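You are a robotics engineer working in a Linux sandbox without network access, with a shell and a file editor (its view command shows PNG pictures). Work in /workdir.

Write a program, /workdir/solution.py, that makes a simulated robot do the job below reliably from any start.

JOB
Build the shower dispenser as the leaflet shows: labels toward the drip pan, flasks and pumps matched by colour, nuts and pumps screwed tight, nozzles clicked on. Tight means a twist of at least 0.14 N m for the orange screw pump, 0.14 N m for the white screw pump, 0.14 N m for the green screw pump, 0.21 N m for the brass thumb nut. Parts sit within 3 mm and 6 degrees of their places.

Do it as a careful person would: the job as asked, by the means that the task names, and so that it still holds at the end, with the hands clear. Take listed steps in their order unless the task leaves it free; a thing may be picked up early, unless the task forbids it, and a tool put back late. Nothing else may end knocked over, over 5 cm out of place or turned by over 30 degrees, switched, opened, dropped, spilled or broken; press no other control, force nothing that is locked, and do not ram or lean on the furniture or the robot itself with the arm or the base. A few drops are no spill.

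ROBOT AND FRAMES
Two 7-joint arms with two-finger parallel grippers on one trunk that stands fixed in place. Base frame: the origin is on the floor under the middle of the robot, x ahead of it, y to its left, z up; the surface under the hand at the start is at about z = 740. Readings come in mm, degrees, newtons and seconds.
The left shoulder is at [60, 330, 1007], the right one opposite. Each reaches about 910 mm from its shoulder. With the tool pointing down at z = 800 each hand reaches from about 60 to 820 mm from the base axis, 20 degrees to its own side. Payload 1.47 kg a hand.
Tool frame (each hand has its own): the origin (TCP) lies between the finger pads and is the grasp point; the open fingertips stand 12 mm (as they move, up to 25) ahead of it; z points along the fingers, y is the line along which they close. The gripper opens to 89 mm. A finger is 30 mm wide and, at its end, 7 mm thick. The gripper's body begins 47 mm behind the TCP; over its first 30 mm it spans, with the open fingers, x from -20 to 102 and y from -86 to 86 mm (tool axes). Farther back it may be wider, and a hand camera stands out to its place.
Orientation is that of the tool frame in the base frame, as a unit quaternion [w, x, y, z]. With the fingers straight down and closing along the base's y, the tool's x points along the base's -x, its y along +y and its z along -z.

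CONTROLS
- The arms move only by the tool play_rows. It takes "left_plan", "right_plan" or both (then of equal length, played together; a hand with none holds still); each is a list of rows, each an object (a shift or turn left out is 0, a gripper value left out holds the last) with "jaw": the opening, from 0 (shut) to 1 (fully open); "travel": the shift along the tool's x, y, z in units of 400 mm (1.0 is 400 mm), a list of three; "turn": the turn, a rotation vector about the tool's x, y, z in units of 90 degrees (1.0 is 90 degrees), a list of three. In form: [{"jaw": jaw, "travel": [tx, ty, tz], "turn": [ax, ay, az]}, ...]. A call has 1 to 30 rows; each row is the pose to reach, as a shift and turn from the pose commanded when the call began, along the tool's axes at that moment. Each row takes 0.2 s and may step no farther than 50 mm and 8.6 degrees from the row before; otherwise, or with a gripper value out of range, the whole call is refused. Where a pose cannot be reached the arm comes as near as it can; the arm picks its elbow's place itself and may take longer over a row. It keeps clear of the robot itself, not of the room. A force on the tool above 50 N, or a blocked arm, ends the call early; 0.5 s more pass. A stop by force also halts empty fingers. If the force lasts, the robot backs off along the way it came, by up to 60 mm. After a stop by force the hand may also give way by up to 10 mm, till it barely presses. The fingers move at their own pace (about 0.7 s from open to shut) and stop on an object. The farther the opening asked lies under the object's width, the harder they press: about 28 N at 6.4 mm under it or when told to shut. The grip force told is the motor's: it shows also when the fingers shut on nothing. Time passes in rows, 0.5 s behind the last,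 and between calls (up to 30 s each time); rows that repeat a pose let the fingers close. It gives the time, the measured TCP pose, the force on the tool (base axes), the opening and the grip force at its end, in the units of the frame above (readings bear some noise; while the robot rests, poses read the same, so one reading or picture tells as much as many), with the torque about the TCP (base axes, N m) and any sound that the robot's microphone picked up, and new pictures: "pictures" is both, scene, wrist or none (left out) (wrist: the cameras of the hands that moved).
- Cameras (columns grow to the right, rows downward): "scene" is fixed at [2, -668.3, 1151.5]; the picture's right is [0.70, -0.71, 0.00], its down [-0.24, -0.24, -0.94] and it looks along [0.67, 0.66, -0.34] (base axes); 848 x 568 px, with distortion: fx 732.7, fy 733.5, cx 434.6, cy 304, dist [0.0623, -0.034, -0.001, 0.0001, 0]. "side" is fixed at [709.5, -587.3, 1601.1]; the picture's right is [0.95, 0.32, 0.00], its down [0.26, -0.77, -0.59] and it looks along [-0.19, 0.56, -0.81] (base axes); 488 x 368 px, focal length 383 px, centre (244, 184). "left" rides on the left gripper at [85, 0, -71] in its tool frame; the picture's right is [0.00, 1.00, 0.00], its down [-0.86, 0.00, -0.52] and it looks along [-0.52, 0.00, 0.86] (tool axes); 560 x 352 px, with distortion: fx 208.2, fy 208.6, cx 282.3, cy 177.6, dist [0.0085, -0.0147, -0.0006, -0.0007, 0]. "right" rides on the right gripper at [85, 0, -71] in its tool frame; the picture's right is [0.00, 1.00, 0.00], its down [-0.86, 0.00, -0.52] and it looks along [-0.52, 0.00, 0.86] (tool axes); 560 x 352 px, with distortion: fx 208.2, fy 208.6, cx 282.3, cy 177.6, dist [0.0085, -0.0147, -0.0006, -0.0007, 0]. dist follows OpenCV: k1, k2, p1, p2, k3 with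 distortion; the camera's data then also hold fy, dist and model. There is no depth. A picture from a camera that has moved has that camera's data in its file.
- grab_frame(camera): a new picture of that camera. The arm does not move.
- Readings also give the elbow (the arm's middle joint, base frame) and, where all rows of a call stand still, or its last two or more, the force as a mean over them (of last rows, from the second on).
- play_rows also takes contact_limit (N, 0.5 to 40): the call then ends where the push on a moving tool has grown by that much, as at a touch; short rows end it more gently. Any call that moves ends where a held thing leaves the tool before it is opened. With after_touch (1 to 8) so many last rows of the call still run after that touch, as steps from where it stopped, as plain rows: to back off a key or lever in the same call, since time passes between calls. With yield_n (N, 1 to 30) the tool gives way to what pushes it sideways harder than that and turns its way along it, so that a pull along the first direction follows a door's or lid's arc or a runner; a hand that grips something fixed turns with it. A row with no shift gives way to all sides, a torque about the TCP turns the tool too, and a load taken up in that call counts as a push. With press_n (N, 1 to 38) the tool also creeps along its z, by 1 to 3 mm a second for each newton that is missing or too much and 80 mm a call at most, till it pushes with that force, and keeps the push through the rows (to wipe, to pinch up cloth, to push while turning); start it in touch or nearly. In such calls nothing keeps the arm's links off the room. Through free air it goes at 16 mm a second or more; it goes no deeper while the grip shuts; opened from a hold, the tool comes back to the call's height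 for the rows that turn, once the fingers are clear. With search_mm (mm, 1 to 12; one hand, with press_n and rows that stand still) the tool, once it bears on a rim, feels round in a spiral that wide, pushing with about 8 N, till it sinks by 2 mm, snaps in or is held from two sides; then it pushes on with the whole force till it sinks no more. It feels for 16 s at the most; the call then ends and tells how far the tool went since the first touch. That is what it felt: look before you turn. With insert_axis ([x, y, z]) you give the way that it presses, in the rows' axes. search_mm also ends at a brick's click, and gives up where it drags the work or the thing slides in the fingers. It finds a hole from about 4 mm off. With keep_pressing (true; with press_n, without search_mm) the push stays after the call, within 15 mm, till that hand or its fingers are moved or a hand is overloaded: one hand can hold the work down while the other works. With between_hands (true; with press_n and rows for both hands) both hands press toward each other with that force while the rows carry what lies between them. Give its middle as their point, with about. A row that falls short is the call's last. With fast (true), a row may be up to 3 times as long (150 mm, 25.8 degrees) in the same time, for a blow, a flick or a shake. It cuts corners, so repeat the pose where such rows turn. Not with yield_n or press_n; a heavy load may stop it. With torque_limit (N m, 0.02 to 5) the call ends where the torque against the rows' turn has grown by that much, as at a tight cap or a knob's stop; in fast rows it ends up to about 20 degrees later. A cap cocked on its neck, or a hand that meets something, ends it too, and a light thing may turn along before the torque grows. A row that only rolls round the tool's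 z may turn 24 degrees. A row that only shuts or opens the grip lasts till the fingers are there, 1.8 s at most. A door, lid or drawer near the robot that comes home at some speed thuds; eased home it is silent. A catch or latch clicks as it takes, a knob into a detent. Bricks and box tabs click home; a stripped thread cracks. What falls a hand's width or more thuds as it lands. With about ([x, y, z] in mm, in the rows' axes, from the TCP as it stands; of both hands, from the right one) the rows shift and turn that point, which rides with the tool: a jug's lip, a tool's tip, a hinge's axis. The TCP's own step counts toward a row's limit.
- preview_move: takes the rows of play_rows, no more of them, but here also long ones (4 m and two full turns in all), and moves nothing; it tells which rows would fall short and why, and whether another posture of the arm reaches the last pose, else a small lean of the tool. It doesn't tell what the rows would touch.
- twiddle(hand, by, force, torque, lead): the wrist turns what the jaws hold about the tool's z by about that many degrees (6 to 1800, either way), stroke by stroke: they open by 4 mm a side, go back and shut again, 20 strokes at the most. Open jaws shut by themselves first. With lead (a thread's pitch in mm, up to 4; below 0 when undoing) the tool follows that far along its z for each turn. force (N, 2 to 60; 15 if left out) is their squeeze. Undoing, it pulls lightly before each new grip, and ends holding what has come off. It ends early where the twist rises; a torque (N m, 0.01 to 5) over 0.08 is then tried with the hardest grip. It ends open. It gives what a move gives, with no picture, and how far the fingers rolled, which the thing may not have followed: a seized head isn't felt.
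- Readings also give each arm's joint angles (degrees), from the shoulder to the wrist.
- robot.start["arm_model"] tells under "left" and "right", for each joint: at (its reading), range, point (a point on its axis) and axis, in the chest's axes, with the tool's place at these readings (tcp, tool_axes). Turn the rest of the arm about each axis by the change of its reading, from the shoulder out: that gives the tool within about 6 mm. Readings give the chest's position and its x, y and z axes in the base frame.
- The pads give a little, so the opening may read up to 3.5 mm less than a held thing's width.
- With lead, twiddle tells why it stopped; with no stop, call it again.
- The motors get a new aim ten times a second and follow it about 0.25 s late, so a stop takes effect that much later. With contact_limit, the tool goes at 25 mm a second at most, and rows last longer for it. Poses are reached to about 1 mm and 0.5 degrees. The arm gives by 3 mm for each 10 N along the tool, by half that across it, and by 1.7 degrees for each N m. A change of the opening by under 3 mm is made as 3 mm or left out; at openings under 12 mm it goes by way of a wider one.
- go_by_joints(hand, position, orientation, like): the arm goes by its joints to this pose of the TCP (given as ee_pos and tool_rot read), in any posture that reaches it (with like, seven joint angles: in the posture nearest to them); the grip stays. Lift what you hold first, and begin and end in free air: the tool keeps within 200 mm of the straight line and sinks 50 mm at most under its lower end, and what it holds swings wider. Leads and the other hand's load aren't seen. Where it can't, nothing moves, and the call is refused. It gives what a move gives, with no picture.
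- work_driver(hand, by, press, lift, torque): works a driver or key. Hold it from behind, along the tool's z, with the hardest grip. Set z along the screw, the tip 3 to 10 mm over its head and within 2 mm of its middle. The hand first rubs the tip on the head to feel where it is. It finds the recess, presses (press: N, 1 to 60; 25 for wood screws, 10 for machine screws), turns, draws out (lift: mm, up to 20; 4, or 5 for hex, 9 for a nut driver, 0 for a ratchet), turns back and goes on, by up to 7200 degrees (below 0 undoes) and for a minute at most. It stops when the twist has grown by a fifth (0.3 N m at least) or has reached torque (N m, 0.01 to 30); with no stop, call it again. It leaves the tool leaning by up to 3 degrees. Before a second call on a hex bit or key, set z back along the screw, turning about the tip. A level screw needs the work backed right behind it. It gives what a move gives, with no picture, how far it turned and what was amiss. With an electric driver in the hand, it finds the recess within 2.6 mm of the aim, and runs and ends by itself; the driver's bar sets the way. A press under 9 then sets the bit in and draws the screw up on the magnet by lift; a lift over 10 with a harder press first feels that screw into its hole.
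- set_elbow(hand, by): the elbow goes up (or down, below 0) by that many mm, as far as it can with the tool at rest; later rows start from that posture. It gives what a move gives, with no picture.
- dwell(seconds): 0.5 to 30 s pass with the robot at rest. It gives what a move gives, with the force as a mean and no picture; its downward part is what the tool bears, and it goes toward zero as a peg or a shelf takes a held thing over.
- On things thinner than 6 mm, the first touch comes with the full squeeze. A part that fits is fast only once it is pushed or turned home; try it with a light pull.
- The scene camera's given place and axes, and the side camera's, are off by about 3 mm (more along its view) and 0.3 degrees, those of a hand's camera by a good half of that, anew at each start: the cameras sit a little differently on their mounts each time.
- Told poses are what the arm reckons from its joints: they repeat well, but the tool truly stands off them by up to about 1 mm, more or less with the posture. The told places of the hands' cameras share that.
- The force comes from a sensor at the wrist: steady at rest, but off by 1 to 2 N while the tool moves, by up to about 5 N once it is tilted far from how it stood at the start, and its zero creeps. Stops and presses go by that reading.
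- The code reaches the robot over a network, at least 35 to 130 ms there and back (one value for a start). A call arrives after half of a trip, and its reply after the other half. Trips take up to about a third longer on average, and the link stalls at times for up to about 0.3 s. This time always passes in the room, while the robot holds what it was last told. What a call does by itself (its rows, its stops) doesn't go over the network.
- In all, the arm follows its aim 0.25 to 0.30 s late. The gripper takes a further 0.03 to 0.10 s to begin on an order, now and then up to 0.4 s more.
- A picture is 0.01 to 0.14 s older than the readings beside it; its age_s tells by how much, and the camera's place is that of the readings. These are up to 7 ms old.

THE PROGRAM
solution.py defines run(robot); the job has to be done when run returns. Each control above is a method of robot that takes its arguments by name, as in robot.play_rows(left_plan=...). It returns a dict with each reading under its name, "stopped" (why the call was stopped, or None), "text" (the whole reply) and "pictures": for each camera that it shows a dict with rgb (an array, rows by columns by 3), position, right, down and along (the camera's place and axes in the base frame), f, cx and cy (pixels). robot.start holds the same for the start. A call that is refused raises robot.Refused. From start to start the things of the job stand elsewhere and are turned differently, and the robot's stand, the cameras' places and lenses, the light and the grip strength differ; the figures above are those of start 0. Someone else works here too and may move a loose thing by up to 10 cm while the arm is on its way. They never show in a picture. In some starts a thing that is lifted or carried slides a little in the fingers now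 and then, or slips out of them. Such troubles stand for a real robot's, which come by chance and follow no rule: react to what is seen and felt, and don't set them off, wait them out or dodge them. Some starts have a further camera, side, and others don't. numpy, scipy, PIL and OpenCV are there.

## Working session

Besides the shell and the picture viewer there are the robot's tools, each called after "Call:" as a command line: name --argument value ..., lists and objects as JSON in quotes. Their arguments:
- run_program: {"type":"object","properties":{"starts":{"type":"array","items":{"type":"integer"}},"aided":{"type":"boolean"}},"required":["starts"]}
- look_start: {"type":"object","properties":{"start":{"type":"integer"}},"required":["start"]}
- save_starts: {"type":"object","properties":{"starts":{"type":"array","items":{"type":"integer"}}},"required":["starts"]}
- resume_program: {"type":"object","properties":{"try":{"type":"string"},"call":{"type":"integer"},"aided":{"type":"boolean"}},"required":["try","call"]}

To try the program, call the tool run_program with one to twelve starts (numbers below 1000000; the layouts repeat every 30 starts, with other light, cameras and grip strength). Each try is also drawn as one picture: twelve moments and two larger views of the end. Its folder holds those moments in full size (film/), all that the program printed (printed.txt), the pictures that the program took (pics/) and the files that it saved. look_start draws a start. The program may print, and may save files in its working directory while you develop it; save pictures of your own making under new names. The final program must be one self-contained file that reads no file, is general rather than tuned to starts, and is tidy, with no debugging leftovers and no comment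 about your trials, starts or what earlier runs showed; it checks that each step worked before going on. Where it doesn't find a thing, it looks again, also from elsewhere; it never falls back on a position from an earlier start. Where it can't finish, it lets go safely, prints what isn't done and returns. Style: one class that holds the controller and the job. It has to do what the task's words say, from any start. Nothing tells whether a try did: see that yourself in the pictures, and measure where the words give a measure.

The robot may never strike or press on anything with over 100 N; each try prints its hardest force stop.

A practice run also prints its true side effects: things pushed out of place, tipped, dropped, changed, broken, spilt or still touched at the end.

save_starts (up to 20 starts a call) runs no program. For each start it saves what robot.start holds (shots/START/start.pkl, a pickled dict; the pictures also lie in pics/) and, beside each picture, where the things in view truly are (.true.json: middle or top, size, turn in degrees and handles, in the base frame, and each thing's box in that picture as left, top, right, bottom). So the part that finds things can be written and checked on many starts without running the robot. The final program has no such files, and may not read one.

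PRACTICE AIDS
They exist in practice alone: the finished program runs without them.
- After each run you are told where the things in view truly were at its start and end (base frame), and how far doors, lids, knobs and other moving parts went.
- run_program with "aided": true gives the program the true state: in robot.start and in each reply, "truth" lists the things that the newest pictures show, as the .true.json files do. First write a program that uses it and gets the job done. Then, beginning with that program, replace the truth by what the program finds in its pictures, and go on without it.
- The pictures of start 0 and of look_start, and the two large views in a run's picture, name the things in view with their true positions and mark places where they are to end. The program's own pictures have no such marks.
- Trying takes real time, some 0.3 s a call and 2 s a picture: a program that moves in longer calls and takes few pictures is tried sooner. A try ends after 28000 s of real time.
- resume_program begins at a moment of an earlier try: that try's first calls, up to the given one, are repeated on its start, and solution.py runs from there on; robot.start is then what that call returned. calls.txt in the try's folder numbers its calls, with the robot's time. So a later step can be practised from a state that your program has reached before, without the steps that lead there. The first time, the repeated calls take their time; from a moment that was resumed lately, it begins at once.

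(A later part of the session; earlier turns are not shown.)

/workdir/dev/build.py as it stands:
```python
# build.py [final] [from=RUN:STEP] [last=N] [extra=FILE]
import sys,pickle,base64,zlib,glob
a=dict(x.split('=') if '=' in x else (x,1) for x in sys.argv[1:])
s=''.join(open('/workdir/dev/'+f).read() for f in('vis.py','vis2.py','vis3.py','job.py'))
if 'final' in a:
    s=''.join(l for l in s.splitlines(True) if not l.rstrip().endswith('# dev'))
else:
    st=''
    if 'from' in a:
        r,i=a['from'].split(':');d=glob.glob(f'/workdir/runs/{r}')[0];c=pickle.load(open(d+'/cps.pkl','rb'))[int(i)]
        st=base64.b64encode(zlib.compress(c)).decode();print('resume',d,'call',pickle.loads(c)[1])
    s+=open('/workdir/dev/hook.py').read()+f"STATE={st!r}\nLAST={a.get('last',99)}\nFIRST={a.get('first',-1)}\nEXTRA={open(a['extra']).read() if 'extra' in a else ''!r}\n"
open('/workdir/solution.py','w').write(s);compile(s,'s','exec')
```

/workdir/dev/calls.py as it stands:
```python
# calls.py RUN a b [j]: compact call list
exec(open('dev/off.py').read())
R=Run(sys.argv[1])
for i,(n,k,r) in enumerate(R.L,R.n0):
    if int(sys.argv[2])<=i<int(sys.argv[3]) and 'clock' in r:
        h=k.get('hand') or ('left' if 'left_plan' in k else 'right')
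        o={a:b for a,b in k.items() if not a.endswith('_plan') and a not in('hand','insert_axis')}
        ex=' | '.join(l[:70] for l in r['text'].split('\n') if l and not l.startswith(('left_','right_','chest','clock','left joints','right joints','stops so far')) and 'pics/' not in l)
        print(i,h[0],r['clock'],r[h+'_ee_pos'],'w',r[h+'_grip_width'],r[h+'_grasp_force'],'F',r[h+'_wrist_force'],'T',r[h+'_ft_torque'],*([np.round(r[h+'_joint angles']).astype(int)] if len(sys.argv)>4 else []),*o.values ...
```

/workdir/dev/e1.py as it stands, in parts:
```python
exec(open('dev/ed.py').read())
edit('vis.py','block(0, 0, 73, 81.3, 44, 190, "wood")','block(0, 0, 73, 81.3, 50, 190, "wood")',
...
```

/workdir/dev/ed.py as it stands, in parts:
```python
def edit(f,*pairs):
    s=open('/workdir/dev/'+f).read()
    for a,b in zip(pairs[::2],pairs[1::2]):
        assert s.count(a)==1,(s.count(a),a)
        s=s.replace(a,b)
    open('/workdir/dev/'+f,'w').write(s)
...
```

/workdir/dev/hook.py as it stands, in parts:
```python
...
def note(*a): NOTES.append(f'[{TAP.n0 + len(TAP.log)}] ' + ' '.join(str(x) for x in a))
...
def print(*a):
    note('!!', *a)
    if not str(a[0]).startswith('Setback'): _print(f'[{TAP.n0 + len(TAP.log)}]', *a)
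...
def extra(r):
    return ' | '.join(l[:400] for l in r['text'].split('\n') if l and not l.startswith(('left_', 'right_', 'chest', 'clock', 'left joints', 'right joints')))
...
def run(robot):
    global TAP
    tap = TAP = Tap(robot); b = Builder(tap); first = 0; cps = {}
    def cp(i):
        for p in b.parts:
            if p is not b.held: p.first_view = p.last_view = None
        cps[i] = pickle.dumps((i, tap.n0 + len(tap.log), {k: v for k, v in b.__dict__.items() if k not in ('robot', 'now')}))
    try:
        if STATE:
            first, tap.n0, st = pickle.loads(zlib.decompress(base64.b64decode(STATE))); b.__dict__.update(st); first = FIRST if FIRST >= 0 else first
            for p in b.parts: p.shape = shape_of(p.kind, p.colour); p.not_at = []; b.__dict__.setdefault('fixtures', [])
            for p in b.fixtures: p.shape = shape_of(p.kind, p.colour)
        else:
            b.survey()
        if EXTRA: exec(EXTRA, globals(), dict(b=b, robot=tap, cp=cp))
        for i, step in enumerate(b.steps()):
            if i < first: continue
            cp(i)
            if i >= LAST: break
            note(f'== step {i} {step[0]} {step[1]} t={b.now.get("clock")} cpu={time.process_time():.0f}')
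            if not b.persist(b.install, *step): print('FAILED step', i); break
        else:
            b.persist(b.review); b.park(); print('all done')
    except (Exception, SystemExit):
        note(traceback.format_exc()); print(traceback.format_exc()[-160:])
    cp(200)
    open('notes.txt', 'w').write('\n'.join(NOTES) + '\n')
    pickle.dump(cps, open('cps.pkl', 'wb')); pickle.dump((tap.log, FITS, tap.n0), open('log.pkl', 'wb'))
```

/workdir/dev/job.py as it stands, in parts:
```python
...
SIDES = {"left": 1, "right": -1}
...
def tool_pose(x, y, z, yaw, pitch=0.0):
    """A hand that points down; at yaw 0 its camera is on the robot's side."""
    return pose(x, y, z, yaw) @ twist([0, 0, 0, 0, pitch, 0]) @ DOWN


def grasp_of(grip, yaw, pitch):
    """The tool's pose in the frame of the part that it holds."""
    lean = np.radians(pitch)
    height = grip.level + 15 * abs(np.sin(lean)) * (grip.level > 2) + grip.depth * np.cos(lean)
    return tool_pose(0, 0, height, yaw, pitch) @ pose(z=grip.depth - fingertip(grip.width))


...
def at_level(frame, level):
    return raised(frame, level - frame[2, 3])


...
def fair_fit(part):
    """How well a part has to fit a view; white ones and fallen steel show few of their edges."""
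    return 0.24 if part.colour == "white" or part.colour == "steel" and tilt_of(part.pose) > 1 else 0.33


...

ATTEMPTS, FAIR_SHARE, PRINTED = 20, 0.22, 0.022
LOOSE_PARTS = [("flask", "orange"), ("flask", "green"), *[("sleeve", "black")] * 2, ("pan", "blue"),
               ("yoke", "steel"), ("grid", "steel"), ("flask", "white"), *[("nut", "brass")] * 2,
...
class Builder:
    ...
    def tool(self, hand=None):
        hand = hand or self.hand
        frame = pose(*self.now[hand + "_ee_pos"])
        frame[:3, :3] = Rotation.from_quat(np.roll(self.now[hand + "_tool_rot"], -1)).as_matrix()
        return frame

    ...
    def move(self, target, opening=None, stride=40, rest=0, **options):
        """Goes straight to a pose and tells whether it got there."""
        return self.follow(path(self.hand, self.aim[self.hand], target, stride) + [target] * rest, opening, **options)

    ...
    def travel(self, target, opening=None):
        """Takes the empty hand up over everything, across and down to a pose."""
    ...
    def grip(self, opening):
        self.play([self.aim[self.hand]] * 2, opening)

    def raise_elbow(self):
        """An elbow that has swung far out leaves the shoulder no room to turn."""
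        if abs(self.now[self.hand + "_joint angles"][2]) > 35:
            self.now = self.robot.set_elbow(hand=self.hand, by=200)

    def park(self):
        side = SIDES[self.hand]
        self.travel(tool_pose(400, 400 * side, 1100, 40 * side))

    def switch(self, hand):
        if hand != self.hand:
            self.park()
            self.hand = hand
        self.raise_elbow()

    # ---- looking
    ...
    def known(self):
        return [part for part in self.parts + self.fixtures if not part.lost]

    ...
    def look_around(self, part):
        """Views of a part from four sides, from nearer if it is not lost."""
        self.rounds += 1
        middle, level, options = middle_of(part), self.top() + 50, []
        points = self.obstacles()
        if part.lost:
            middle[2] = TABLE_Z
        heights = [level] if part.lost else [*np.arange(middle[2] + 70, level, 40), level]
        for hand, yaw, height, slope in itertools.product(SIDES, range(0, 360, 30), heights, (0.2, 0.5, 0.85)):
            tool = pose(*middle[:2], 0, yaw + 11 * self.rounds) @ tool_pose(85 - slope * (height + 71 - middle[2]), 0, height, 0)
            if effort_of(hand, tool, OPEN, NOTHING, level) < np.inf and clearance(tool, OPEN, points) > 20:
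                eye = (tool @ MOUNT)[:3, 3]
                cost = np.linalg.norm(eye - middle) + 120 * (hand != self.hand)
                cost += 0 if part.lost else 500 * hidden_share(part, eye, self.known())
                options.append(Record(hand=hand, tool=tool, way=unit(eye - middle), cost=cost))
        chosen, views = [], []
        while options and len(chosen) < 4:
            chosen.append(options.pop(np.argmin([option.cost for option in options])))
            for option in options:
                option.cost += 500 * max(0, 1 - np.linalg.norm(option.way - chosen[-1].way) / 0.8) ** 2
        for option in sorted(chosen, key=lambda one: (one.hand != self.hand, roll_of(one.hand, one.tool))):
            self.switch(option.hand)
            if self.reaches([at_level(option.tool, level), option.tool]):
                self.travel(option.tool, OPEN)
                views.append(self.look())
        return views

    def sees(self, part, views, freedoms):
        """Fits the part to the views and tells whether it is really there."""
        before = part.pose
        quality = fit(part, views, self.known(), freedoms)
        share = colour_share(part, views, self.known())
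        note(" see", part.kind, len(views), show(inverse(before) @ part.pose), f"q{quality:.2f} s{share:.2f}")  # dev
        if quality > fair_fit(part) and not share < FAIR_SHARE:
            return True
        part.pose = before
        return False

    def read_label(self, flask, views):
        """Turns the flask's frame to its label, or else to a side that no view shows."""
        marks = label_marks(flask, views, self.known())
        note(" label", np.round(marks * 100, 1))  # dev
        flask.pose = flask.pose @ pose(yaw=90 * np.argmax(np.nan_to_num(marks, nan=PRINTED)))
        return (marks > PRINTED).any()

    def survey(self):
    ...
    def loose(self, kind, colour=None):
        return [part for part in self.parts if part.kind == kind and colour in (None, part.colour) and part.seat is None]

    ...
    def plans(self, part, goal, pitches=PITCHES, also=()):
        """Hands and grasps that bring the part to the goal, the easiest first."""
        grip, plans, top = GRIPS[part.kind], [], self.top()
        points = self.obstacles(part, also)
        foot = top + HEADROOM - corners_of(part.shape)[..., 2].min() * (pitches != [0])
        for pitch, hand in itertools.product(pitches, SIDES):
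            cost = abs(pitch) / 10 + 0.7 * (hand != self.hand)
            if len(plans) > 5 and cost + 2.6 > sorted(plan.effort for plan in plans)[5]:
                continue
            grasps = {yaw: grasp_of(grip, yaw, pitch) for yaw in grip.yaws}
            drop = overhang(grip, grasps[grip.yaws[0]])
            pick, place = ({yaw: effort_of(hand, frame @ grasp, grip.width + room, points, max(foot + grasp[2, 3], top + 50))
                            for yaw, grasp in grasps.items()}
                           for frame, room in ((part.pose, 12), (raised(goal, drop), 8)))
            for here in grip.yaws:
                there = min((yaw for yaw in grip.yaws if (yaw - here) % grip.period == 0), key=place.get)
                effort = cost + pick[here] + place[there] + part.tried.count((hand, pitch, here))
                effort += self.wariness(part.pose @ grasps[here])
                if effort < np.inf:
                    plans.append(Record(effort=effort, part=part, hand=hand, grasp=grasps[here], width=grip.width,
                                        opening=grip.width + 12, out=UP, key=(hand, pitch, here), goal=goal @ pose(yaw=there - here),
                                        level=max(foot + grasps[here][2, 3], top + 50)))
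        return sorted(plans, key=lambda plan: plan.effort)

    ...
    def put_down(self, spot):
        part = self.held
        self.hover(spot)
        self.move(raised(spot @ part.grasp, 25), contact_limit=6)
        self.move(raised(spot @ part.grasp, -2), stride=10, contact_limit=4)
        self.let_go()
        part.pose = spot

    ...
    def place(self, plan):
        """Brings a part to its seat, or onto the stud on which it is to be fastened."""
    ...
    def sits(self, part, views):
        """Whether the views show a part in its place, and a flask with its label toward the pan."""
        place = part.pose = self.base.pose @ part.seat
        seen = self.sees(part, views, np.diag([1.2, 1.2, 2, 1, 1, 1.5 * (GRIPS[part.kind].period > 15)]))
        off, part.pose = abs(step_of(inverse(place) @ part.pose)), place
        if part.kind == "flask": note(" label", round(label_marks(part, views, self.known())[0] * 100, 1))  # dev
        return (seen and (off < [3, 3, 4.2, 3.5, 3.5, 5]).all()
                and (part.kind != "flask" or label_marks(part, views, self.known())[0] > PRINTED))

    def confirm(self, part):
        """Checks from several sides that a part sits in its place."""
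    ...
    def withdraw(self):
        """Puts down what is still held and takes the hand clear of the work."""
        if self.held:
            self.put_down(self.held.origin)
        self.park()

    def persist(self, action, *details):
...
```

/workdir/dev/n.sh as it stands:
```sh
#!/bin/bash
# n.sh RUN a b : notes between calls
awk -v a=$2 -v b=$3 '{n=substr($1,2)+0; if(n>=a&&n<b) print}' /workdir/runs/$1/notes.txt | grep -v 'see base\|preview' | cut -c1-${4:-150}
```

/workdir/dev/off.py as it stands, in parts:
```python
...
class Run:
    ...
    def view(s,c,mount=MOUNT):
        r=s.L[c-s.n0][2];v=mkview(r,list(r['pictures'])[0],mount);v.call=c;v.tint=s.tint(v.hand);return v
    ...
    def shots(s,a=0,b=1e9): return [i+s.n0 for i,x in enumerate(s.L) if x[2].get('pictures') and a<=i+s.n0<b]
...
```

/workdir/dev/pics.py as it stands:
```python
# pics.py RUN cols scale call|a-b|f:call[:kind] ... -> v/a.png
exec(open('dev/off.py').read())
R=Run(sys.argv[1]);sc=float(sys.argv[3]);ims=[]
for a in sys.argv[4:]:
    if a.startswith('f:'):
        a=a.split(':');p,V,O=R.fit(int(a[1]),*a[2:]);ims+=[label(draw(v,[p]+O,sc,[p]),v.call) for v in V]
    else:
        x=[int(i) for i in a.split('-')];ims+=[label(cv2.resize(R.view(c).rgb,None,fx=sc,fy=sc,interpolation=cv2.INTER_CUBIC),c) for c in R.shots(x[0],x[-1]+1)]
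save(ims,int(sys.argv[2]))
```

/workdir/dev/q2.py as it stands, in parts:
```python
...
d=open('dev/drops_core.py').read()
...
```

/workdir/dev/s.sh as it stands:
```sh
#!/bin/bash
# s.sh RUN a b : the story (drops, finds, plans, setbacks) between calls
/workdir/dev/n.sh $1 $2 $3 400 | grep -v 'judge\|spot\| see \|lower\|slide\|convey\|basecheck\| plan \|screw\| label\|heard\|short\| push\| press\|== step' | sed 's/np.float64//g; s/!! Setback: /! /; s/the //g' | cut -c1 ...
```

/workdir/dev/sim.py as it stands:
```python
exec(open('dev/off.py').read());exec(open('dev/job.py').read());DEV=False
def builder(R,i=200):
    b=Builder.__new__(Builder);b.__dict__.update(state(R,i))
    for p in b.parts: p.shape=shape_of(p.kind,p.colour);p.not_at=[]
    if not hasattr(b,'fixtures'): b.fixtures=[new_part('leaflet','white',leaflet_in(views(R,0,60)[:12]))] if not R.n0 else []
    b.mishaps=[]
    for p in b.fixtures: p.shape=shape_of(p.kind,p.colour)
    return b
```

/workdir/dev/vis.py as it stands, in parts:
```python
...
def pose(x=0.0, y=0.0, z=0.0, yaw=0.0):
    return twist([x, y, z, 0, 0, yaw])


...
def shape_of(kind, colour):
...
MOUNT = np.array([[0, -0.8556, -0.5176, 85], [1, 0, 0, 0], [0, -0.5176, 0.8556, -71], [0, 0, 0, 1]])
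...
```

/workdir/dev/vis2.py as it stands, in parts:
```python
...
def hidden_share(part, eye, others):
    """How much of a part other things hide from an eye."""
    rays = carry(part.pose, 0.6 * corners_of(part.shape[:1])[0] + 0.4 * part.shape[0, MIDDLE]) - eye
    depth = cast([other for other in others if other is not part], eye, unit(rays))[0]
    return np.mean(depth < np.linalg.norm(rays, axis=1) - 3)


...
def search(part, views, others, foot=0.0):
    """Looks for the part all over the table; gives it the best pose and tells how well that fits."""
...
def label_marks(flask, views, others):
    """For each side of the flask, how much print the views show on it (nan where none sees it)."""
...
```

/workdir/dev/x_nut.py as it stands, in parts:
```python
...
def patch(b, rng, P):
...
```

View /workdir/v/b.png

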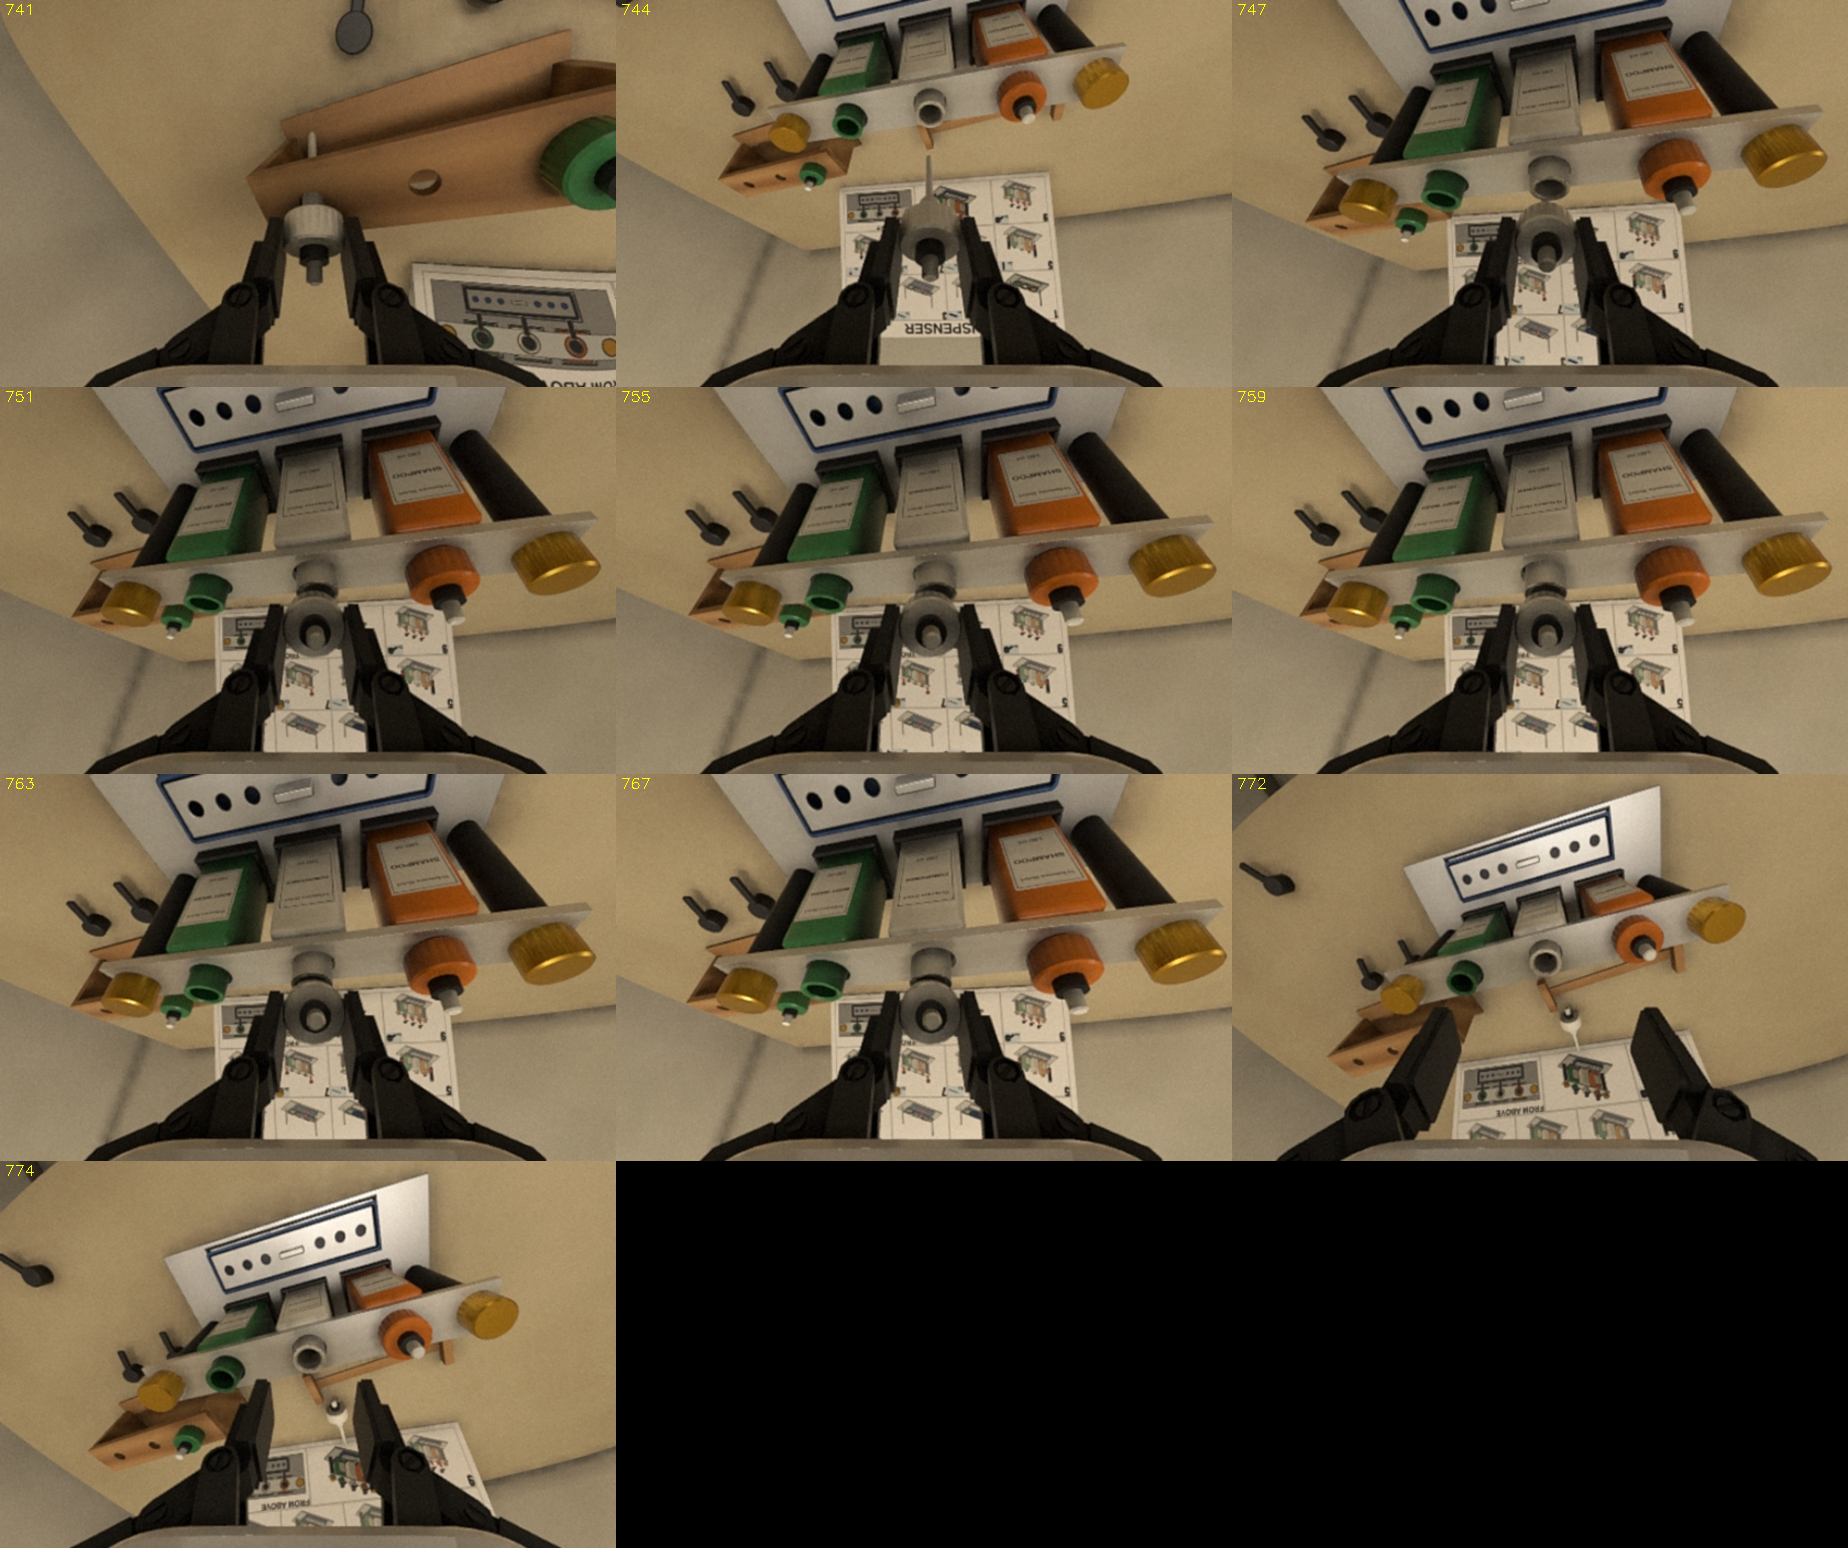

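View /workdir/v/a.png

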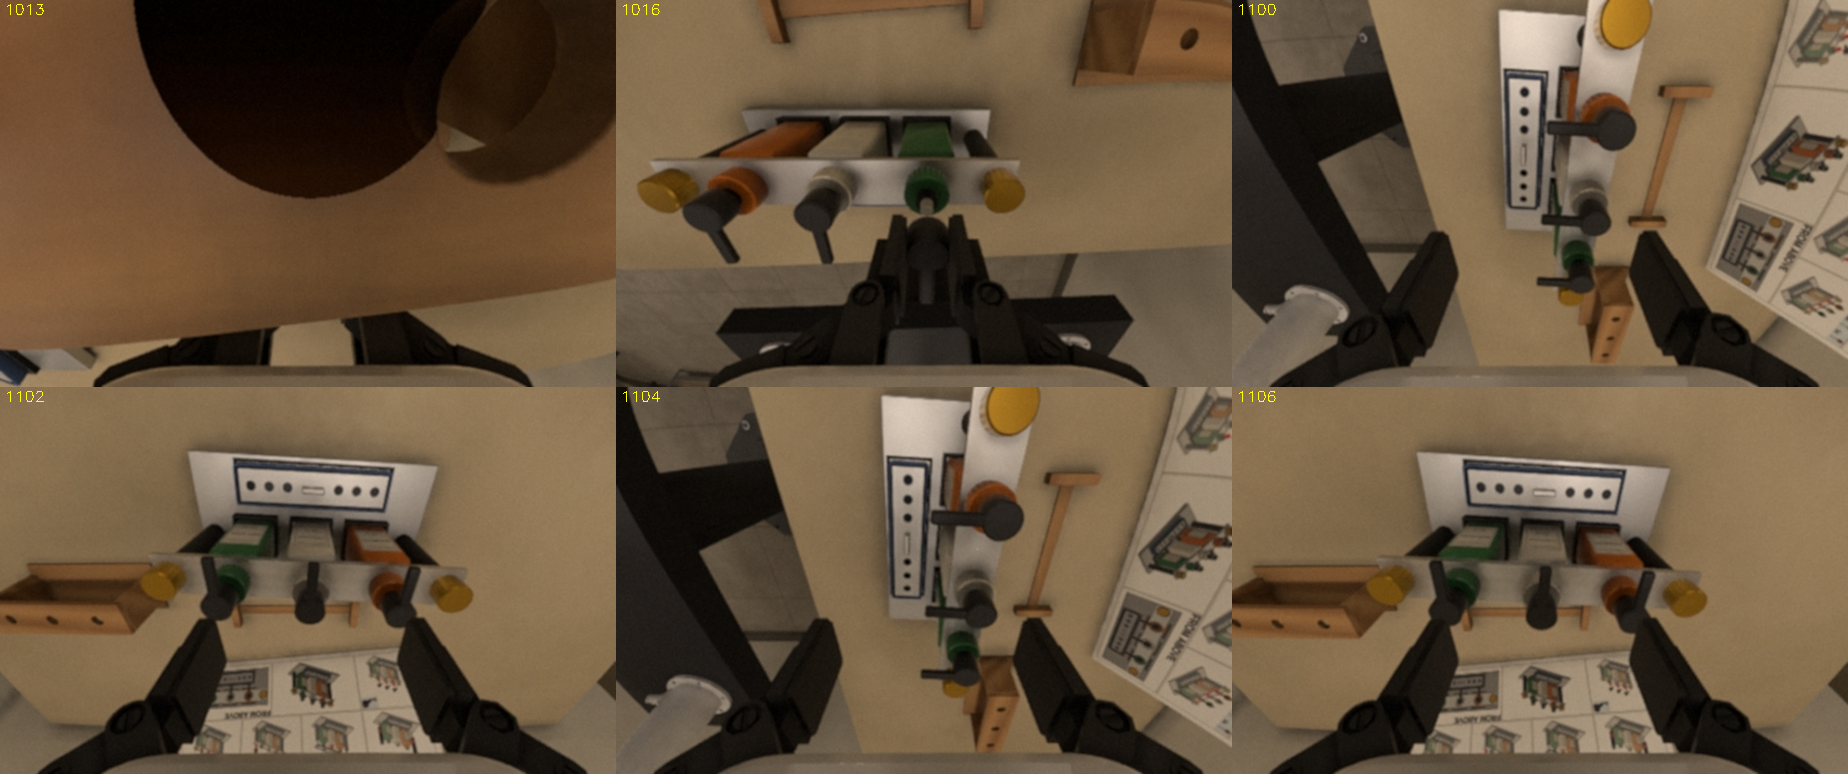

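```bash
cd /workdir && python3 - <<'EOF'
import re,glob,numpy as np
rows=[]
for f in sorted(glob.glob('runs/02[1-9]*/notes.txt')+glob.glob('runs/03*/notes.txt')):
    kind=''
    for l in open(f):
        if '== step' in l: kind=' '.join(l.split()[4:6])
        m=re.search(r'\[(\d+)\]  slide \[(.*)\] (\S+) (\S+)',l)
        if m: rows.append((f[5:16],m[1],kind,np.array(m[2].split(),float),float(m[3]),float(m[4])))
print(len(rows),np.percentile([r[4] for r in rows],[1,2,5,10,25,50]))
last=None
for r in rows:
    if r[4]<.42 or r[4]>r[5]+.08:
        if (r[0],r[2])!=last: print(*r)
        last=(r[0],r[2])
L=[]
for f in sorted(glob.glob('runs/02[1-9]*/notes.txt')+glob.glob('runs/03*/notes.txt')):
    t=open(f).read();print(f[5:16],re.findall(r' label ([\d.na]+)\n',t),[x for x in re.findall(r' label (\[.*\])',t)][:5])
EOF
bash dev/n.sh 031_start51 767 810 200 | grep -v 'judge\|spot'; python3 dev/pics.py 031_start51 4 .85 738-767
```

```text
762 [0.21   0.2744 0.53   0.6    0.69   0.78  ]
021_start44 179 sleeve black [0.2 0.3 0.6] 0.39 0.38
021_start44 522 nozzle black [  0.9   4.5 -11.1] 0.65 0.24
021_start45 201 sleeve black [ 0.4 -0.   0.3] 0.36 0.35
021_start45 514 nozzle black [-0.5 -2.3 -2.5] 0.64 0.42
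021_start46 248 sleeve black [-0.7 -0.3 -1.7] 0.25 0.24
021_start47 217 sleeve black [0.1 0.2 0.3] 0.29 0.28
022_start49 212 flask orange [-9.1 27.1  0.1] 0.29 0.12
022_start49 348 flask white [-0.2  6.2  0.2] 0.7 0.34
022_start49 412 sleeve black [-1.3  0.2 -2. ] 0.36 0.31
022_start49 1599 nut brass [0.  1.5 0. ] 0.8 0.64
022_start72 324 sleeve black [0.1 0.1 0.1] 0.31 0.3
025_start72 512 yoke steel [ 0.2  0.4 -4.6] 0.78 0.27
026_start53 457 flask white [-0.3  4.8  0.1] 0.6 0.25
026_start53 523 sleeve black [0.1 0.2 0.5] 0.15 0.14
026_start53 1025 nozzle black [-2.1 -4.8 -0.4] 0.8 0.22
027_start48 1188 grid steel [-5.8 14.9  0.2] 0.91 0.52
028_start48 399 grid steel [ 0.6  0.3 -2.8] 0.67 0.59
031_start50 286 sleeve black [ 0.2  0.5 -0.6] 0.34 0.33
031_start51 977 sleeve black [-0.2 -0.  -0.7] 0.35 0.32
031_start51 1542 pump white [-0.3  0.5  0.6] 0.35 0.34
031_start52 324 sleeve black [0.1 0.6 1.2] 0.19 0.16
031_start52 758 pump orange [-0.1  0.2  0.6] 0.19 0.18
031_start54 368 sleeve black [0.2 0.2 0.6] 0.29 0.27
031_start54 745 pump white [1.1 2.1 0.5] 0.34 0.31
021_start44 ['6.1', '3.1', '6.3'] ['[4.4 1.  nan nan]', '[6.2 0.7 nan nan]', '[4.4 0.5 nan nan]']
021_start45 ['6.5', '3.6', '6.6'] ['[0.6 nan nan 6.6]', '[ 0.6  nan  nan 10. ]', '[0.5 nan nan 3.6]']
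021_start46 ['4.3', '2.5', '5.3'] ['[4.1 0.7 nan nan]', '[6.2 nan nan nan]', '[0.5 nan nan 2.8]']
021_start47 ['6.0', '3.6', '8.2'] ['[6.4 0.5 nan nan]', '[0.9 nan nan 6.4]', '[nan nan nan  4.]']
022_start48 [] ['[5.8 0.8 nan nan]', '[6.2 1.  nan nan]', '[5.1 0.8 nan nan]']
022_start49 ['6.6', '4.2', '9.5'] ['[nan 0.6 nan nan]', '[7.8 0.6 0.6 0.3]', '[0.8 nan nan 6.8]', '[3.5 0.2 nan nan]', '[0.4 0.6 8.7 0.4]']
022_start53 [] ['[3.3 0.9 nan nan]', '[8.3 1.2 nan nan]', '[0.6 0.9 0.6 4.6]']
022_start72 ['6.6', '3.9', '7.6'] ['[0.3 nan nan 6.6]', '[0.6 nan nan 7. ]', '[4.6 0.5 nan nan]']
023_start72 [] []
025_start72 [] []
026_start53 ['4.3', '2.3', '5.3'] ['[6.6 0.4 0.9 0.6]', '[2.8 0.7 0.5 0.5]']
027_start48 [] []
028_start48 [] []
029_start49 [] []
030_start49 [] []
031_start50 ['4.9', '3.1', '6.5'] ['[5.  0.4 nan nan]', '[1.3 nan nan 6.1]', '[3.2 0.6 nan nan]']
031_start51 ['6.1', '3.4', '1.5', '1.5', '6.9'] ['[nan 0.4 nan nan]', '[nan 0.4 0.4 0.2]', '[9.2 nan nan nan]', '[3.9 nan nan nan]', '[0.5 4.2 0.8 nan]']
031_start52 ['4.6', '2.4', '5.7'] ['[nan 4.9 nan nan]', '[5.4 1.  nan nan]', '[3.8 nan nan nan]']
031_start54 ['4.6', '2.5', '5.6'] ['[4.6 0.5 nan nan]', '[5.9 0.9 nan nan]', '[nan 0.6 3.9 0.7]']
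[806] found the green flask (602.3 -98.4 752.1|0.0 0.0 -78.5) 0 [602.25 -98.45 804.76] 0.63
[806]  label [1.9 0.8 nan 1.5]
[806]  see flask 4 (-0.2 0.3 0.0|0.0 0.0 0.8) q0.57 s1.00
[806]  see pump 4 (-0.6 -0.1 0.0|0.0 0.0 0.0) q0.50 s0.93
```

View /workdir/v/a.png

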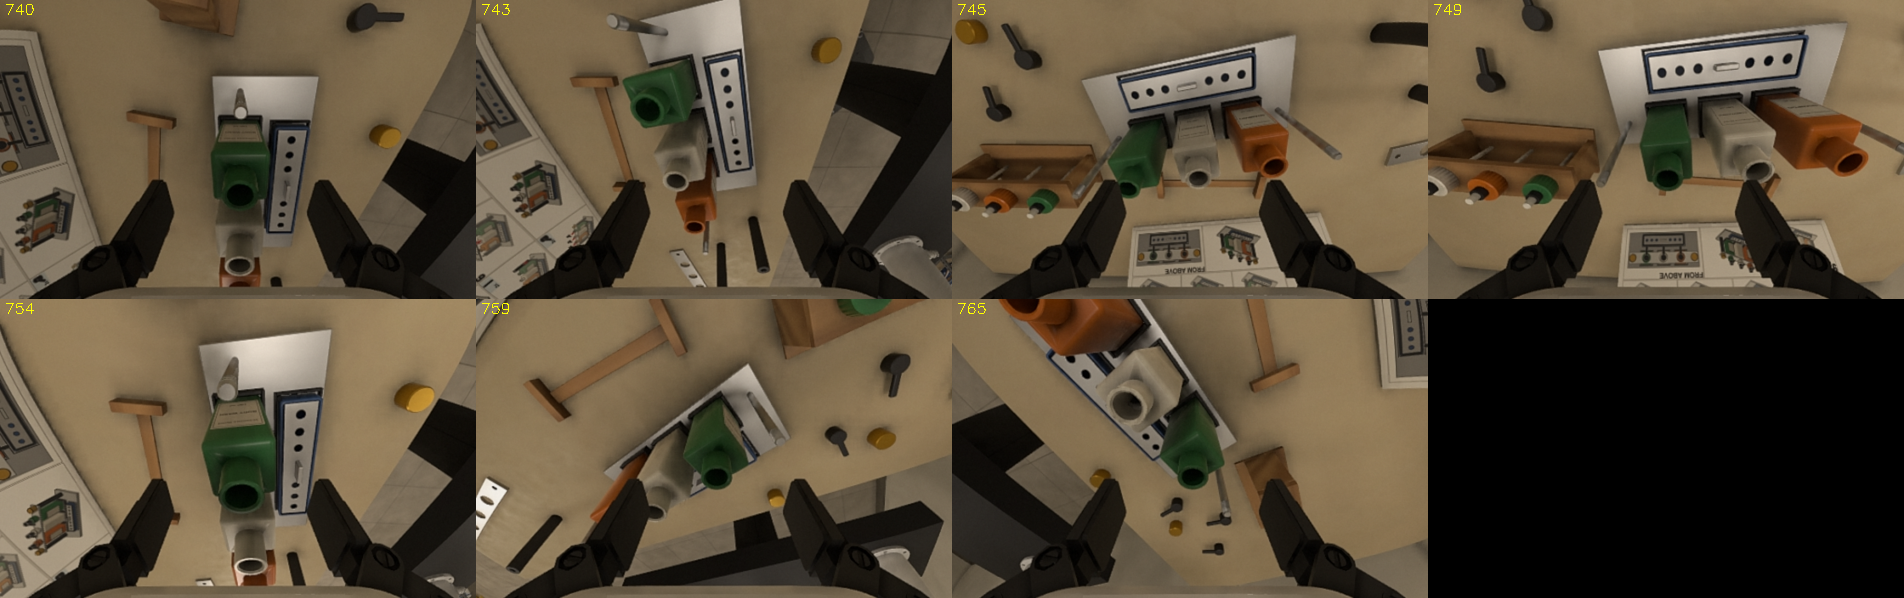

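```bash
cd /workdir && cat > dev/q.py <<'EOF'
exec(open('dev/sim.py').read());note=lambda *a:None
out={c:([],[]) for c in('white','orange','green')}
for d in sorted(glob.glob('runs/019*')+glob.glob('runs/021*')+glob.glob('runs/031*')+glob.glob('runs/022*')):
    R=Run(d[5:]);cps=pickle.load(open(R.d+'/cps.pkl','rb'))
    for i in(0,7):
        if i not in cps: continue
        _,n,st=pickle.loads(cps[i]);P=st['parts']
        for p in P: p.shape=shape_of(p.kind,p.colour)
        if i==0: S=R.shots(0,n)[:12]
        else: S=R.shots(pickle.loads(cps[5])[1],n)
        V=[R.view(c) for c in S]
        for v in V: v.mount=st['mounts'][v.hand]
        for p in P:
            if p.kind=='flask':
                for v in V:
                    m=label_marks(p,[v],P)*100
                    if np.isfinite(m[0]): out[p.colour][0].append(m[0])
                    out[p.colour][1].extend(m[1:][np.isfinite(m[1:])])
for c,(a,b) in out.items(): print(c,len(a),np.sort(a)[:12].round(1),'| blank',len(b),np.sort(b)[-12:].round(1))
EOF
OMP_NUM_THREADS=1 timeout 560 python3 dev/q.py
```

```text
white 99 [0.  1.9 1.9 2.1 2.2 2.3 2.4 2.4 2.4 2.4 2.5 2.5] | blank 98 [1.3 1.3 1.3 1.4 1.4 1.4 1.8 2.  2.1 2.3 2.3 2.8]
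orange 88 [3.3 3.9 4.  4.1 4.2 4.3 4.4 4.4 4.5 4.5 4.5 4.5] | blank 74 [1.  1.1 1.2 1.2 1.2 1.2 1.2 1.3 1.3 1.3 1.6 4.2]
green 94 [0.  3.2 3.5 4.7 4.8 5.1 5.1 5.2 5.4 5.5 5.5 5.6] | blank 50 [0.9 1.  1.  1.1 1.2 1.2 1.3 1.3 1.8 2.1 2.4 2.8]
```

```bash
cd /workdir && cat > dev/q2.py <<'EOF'
exec(open('dev/ed.py').read())
edit('job.py',
'''ATTEMPTS, FAIR_SHARE, PRINTED = 20, 0.22, 0.022
''','''ATTEMPTS, FAIR_SHARE = 20, 0.22
FAINT_PRINT, CLEAR_PRINT = 0.016, 0.03
UNFOLDED = [-15, -25, 0, 120, 0, 85, -152]  # either arm's joints where it parks
''',
'''        """Turns the flask's frame to its label, or else to a side that no view shows."""
''','''        """Turns the flask's frame to its label, else to a side that no view shows; tells whether it is sure."""
''',
'''np.nan_to_num(marks, nan=PRINTED)))
        return (marks > PRINTED).any()
''','''np.nan_to_num(marks, nan=FAINT_PRINT)))
        return (marks > CLEAR_PRINT).any()
''',
'''        return (seen and (off < [3, 3, 4.2, 3.5, 3.5, 5]).all()
                and (part.kind != "flask" or label_marks(part, views, self.known())[0] > PRINTED))
''','''        if part.kind == "flask":
            front, *rest = label_marks(part, views, self.known())
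            seen = seen and front > np.nanmax([FAINT_PRINT, *rest])
        return seen and (off < [3, 3, 4.2, 3.5, 3.5, 5]).all()
''',
'''        if quality > fair_fit(part) and not share < FAIR_SHARE:
''','''        if quality > (0.6 if share < FAIR_SHARE else fair_fit(part)):
''',
'''        heights = [level] if part.lost else [*np.arange(middle[2] + 70, level, 40), level]
''','''        heights = [level] if any(one.lost for one in self.parts) else [*np.arange(middle[2] + 70, level, 40), level]
''',
'''        """Views of a part from four sides, from nearer if it is not lost."""
''','''        """Views of a part from four sides, from nearer if nothing is lost."""
''',
'''    def raise_elbow(self):
        """An elbow that has swung far out leaves the shoulder no room to turn."""
        if abs(self.now[self.hand + "_joint angles"][2]) > 35:
            self.now = self.robot.set_elbow(hand=self.hand, by=200)

    def park(self):
        side = SIDES[self.hand]
        self.travel(tool_pose(400, 400 * side, 1100, 40 * side))
''','''    def unfold(self):
        """A wrist that has flipped over, or an elbow that has swung far out, leaves the arm little reach."""
        joints = self.now[self.hand + "_joint angles"]
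        if abs(joints[4]) > 90 or joints[5] < 0:
            note("unfold", joints)  # dev
            self.move(at_level(self.aim[self.hand], 1000))
            self.move(place := parking(self.hand))
            self.now = self.robot.go_by_joints(
                hand=self.hand, position=place[:3, 3].tolist(), like=UNFOLDED,
                orientation=np.roll(Rotation.from_matrix(place[:3, :3]).as_quat(), 1).tolist())
            self.aim[self.hand] = self.tool()
            note("unfolded", self.now[self.hand + "_joint angles"], extra(self.now))  # dev
        elif abs(joints[2]) > 35:
            self.now = self.robot.set_elbow(hand=self.hand, by=200)
''',
'''            self.park()
            self.hand = hand
        self.raise_elbow()
''','''            self.travel(parking(self.hand))
            self.hand = hand
        self.unfold()
''',
'''                self.raise_elbow()
''','''                self.unfold()
''',
'''            self.put_down(self.held.origin)
        self.park()
''','''            self.put_down(self.held.origin)
        self.travel(parking(self.hand))
''',
'''def grasp_of(grip, yaw, pitch):
''','''def parking(hand):
    return tool_pose(400, 400 * SIDES[hand], 1100, 40 * SIDES[hand])


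def grasp_of(grip, yaw, pitch):
''',
'''                if effort < np.inf:
                    plans.append(Record(effort=effort, part=part, hand=hand, grasp=grasps[here], width=grip.width,
''','''                if effort < np.inf:
                    effort += 3 * hidden_share(part, (part.pose @ grasps[here] @ MOUNT)[:3, 3], self.fixtures) ** 2
                    plans.append(Record(effort=effort, part=part, hand=hand, grasp=grasps[here], width=grip.width,
''')
edit('hook.py','b.park()','b.withdraw()')
EOF
python3 dev/q2.py; grep -n "raise_elbow\|PRINTED\|self.park" dev/*.py | grep -v q2; python3 - <<'EOF'
d=open('/workdir/dev/drops_core.py').read()
open('/workdir/dev/x_nut.py','w').write(d+'''robot.n0=452; b.hand='left'; b.aim={h:b.tool(h) for h in SIDES}; b.sighted_by=None
n=b.loose('sleeve')[0]; n.pose=pose(466,276,740); n.lost=True
globals()['ATTEMPTS']=6
patch(b, rng, dict(sleeve=0,yoke=1,nut=0, pump=1, nozzle=0))
''')
EOF
python3 dev/build.py from=031_start50:6 last=13 extra=dev/x_nut.py; python3 dev/calls.py 031_start50 400 425 j | cut -c1-150
```

```text
dev/e1.py:5:edit('job.py','ATTEMPTS, FAIR_FIT, GOOD_FIT, FAIR_SHARE, PRINTED = 12,','ATTEMPTS, FAIR_FIT, GOOD_FIT, FAIR_SHARE, PRINTED = 20,',
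dev/e1.py:58:                and (part.kind != "flask" or label_marks(part, views, self.known())[0] > PRINTED))
dev/e1.py:88:        self.park()
dev/job_old.py:177:        self.park("right")
dev/job_old.py:183:            self.park(hand)
dev/job_old.py:292:                self.park(self.hand)
dev/job_old.py:424:            self.park(hand)
resume /workdir/runs/031_start50 call 357
401 l 866.3 [489.6, 195.2, 928.2] w 88.8 0.1 F [-0.8, -0.4, -0.2] T [0.05, -0.1, -0.02] [ 11  -1   7 125   0  56 105] 
402 l 870.1 [453.9, 206.7, 927.8] w 88.8 0.0 F [-1.9, -0.9, 1.1] T [0.07, -0.03, 0.07] [  9 -24   4 160 -59   8  69] 
403 l 872.4 [435.5, 212.6, 929.2] w 88.8 0.0 F [-0.3, -0.4, 1.0] T [0.1, 0.17, 0.06] [-50   1  30 163 -74 -53  17] 
404 l 873.4 [435.6, 212.5, 929.1] w 88.8 0.2 F [-0.5, -0.5, 1.0] T [0.11, 0.16, 0.07] [-50   1  30 163 -74 -53  17] wrist 
405 l 879.3 [434.8, 214.1, 802.2] w 28.9 0.2 F [-0.4, -0.5, 1.3] T [0.13, 0.18, 0.08] [-42  39  24 163 -50 -58 -29] 8 
406 l 880.3 [434.8, 214.0, 802.3] w 28.9 0.1 F [-0.5, -0.6, 1.2] T [0.13, 0.17, 0.1] [-42  39  24 163 -50 -58 -29] wrist 
407 l 883.8 [477.6, 170.3, 766.7] w 28.9 0.1 F [-0.6, -0.5, 1.0] T [0.11, 0.15, 0.09] [-31  49  27 154 -37 -58 -32] 6 
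408 l 885.0 [477.4, 170.4, 766.6] w 21.8 27.8 F [-0.6, -0.4, 1.2] T [0.13, 0.17, 0.09] [-31  49  27 154 -37 -58 -32] 
409 l 886.0 [477.4, 170.4, 766.6] w 21.8 27.5 F [-0.6, -0.3, 1.4] T [0.15, 0.18, 0.09] [-31  49  27 154 -37 -58 -32] wrist 
410 l 887.6 [462.8, 185.9, 779.3] w 21.8 27.7 F [-0.5, -0.5, 0.4] T [0.1, 0.15, 0.07] [-35  46  26 157 -41 -58 -31] 10 
411 l 895.4 [460.1, 233.6, 832.9] w 21.8 27.7 F [-0.3, -0.2, -0.7] T [0.02, -0.06, -0.02] [  14   27   -7  104 -169  -50   77] 
412 l 898.2 [456.8, 269.7, 839.7] w 21.8 28.0 F [-3.1, -1.3, 0.7] T [0.06, -0.21, -0.05] [  97   33  -78  133 -174  -17   52] 
413 l 899.2 [456.7, 269.7, 839.5] w 21.8 27.6 F [-2.9, -1.3, 1.0] T [0.06, -0.18, -0.04] [  97   33  -78  133 -174  -17   52] wrist 
414 l 900.5 [456.6, 269.7, 839.5] w 21.8 27.7 F [-2.9, -1.3, 1.0] T [0.06, -0.17, -0.04] [  97   33  -78  133 -174  -17   52] 
415 l 901.4 [456.6, 270.8, 830.9] w 21.8 27.9 F [-2.7, -1.2, 0.7] T [0.06, -0.18, -0.04] [  96   33  -77  134 -173  -16   52] 6 
416 l 903.4 [457.4, 271.0, 807.7] w 21.8 27.6 F [-2.7, -0.9, 2.2] T [0.1, -0.19, -0.03] [  92   36  -72  134 -170  -13   51] 4 stopped in row 3 (left 
417 l 904.6 [457.0, 270.3, 807.4] w 30.0 0.0 F [-2.9, -1.1, 1.2] T [0.04, -0.2, -0.07] [  92   36  -72  134 -170  -13   51] 
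418 l 905.6 [456.4, 270.4, 852.4] w 30.0 0.1 F [-2.8, -1.2, 1.1] T [0.07, -0.19, -0.05] [ 100   34  -84  133 -167  -19   43] 
419 l 906.5 [456.4, 270.4, 852.4] w 30.0 0.1 F [-2.8, -1.3, 1.0] T [0.07, -0.19, -0.05] [ 100   34  -84  133 -167  -19   43] 200 left hand out of reac
421 l 907.6 [456.4, 270.2, 927.5] w 30.0 0.1 F [-2.6, -1.3, 1.2] T [0.08, -0.16, -0.04] [ 110   37 -103  129 -157  -32   27] 
422 l 909.8 [329.9, 253.3, 928.8] w 88.8 0.1 F [-0.9, -0.6, -0.1] T [0.07, -0.12, -0.01] [ 113   20 -111  130 -158  -59   -2] 
423 l 910.8 [330.1, 253.2, 928.7] w 88.8 0.0 F [-0.8, -0.4, 0.0] T [0.05, -0.12, -0.01] [ 112   20 -110  130 -158  -59   -2] wrist 
424 l 911.8 [330.1, 253.0, 928.6] w 88.8 0.1 F [-0.8, -0.3, 0.1] T [0.04, -0.12, -0.01] [ 118   16 -112  129 -163  -58    4] 200 left hand out of reac
```

Call:
resume_program --try "031_start50" --call 452

```text
start 50: the program ran to its end; ended at 2925 s after 707 calls; force stops 0; side effects: none; picture: runs/032_start50/film.png
truly, at the start (base frame, mm): dispenser base middle [544.0, -9.0, 809.0], turned -91.0 degrees; square shampoo flask middle [728.0, 341.0, 803.0], turned -90.0 degrees; square conditioner flask middle [663.0, 232.0, 803.0], turned -88.0 degrees; square body wash flask middle [781.0, 224.0, 803.0], turned -102.0 degrees; yoke plate middle [715.0, 0.0, 759.0], turned -90.0 degrees; post sleeve middle [558.0, 214.0, 793.0], turned -81.0 degrees; post sleeve middle [607.0, 171.0, 793.0], turned -65.0 degrees; blue drip pan middle [483.0, 248.0, 750.0], turned -89.0 degrees; drip grid middle [425.0, 68.0, 755.0], turned -90.0 degrees; orange screw pump middle [670.0, -300.0, 803.0], turned -90.0 degrees; black nozzle middle [556.0, -223.0, 749.0], turned -101.0 degrees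; white screw pump middle [670.0, -360.0, 803.0], turned -90.0 degrees; black nozzle middle [483.0, -277.0, 749.0], turned -99.0 degrees; green screw pump middle [670.0, -240.0, 803.0], turned -90.0 degrees; black nozzle middle [558.0, -286.0, 749.0], turned -106.0 degrees; brass thumb nut middle [487.0, -204.0, 750.0], turned -117.0 degrees
truly, at the end (base frame, mm): dispenser base middle [544.0, -9.0, 809.0], turned -91.0 degrees; square shampoo flask middle [574.0, 59.0, 815.0], turned -89.0 degrees; square conditioner flask middle [573.0, -9.0, 815.0], turned -89.0 degrees; square body wash flask middle [572.0, -78.0, 815.0], turned -90.0 degrees; yoke plate middle [573.0, -10.0, 861.0], turned -91.0 degrees; post sleeve middle [572.0, -131.0, 805.0], turned 118.0 degrees; post sleeve middle [575.0, 113.0, 805.0], turned -158.0 degrees; blue drip pan middle [511.0, -9.0, 762.0], turned -91.0 degrees; drip grid middle [511.0, -9.0, 771.0], turned -91.0 degrees; orange screw pump middle [574.0, 59.0, 848.0], turned -44.0 degrees; black nozzle middle [556.0, -223.0, 749.0], turned -101.0 degrees; white screw pump middle [573.0, -9.0, 848.0], turned 78.0 degrees; black nozzle middle [483.0, -277.0, 749.0], turned -99.0 degrees; green screw pump middle [572.0, -78.0, 848.0], turned -82.0 degrees; black nozzle middle [558.0, -286.0, 749.0], turned -106.0 degrees; brass thumb nut middle [574.0, 113.0, 874.0], turned -98.0 degrees
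```

```bash
cd /workdir; sh dev/s.sh 032_start50 0 2100 170 | grep -v ' grip \|test drop\|had to be' | sed 's/\.[0-9]\+//g' | head -60
```

```text
[452] unfold [27, 32, -28, 93, -162, -58, 163]
[455] unfolded [-12, -25, 0, 119, 0, 85, -152] 
[487] found sleeve (466 276 740|-0 -0 -156) 0 [466 276 793.  ] 0
[530] DROP yoke (651 -3 855|-0 -0 -0)
[563] found yoke (694 -2 756|0 0 180) 0 [694  -2 759] 0
[712] DROP orange pump (671 -299 890|-0 -0 0)
[745] found orange pump (670 -298 822|0 0 60) 0 [ 670 -298  831] 0
[805] DROP white pump (572 -8 969|-0 -0 44)
[838] found white pump (412 134 757|84 -59 83) 91 [416 125 757] 0
[838] holds 763
[856] ! base has been moved.
[899] found white pump (412 134 756|82 32 -0) 89 [415 126 756 ] 0
[899] holds 761
[917] ! base has been moved.
[959] found white pump (413 135 756|71 -83 108) 88 [417 126 756] 0
[959] holds 776
[977] ! base has been moved.
[1020] found white pump (415 135 756|79 -65 96) 87 [418 127 757] 0
[1020] holds 775
[1078] DROP green pump (671 -239 890|0 -0 0)
[1111] found green pump (670 -239 821|-0 -0 -158) 0 [ 670 -239  830] 0
```

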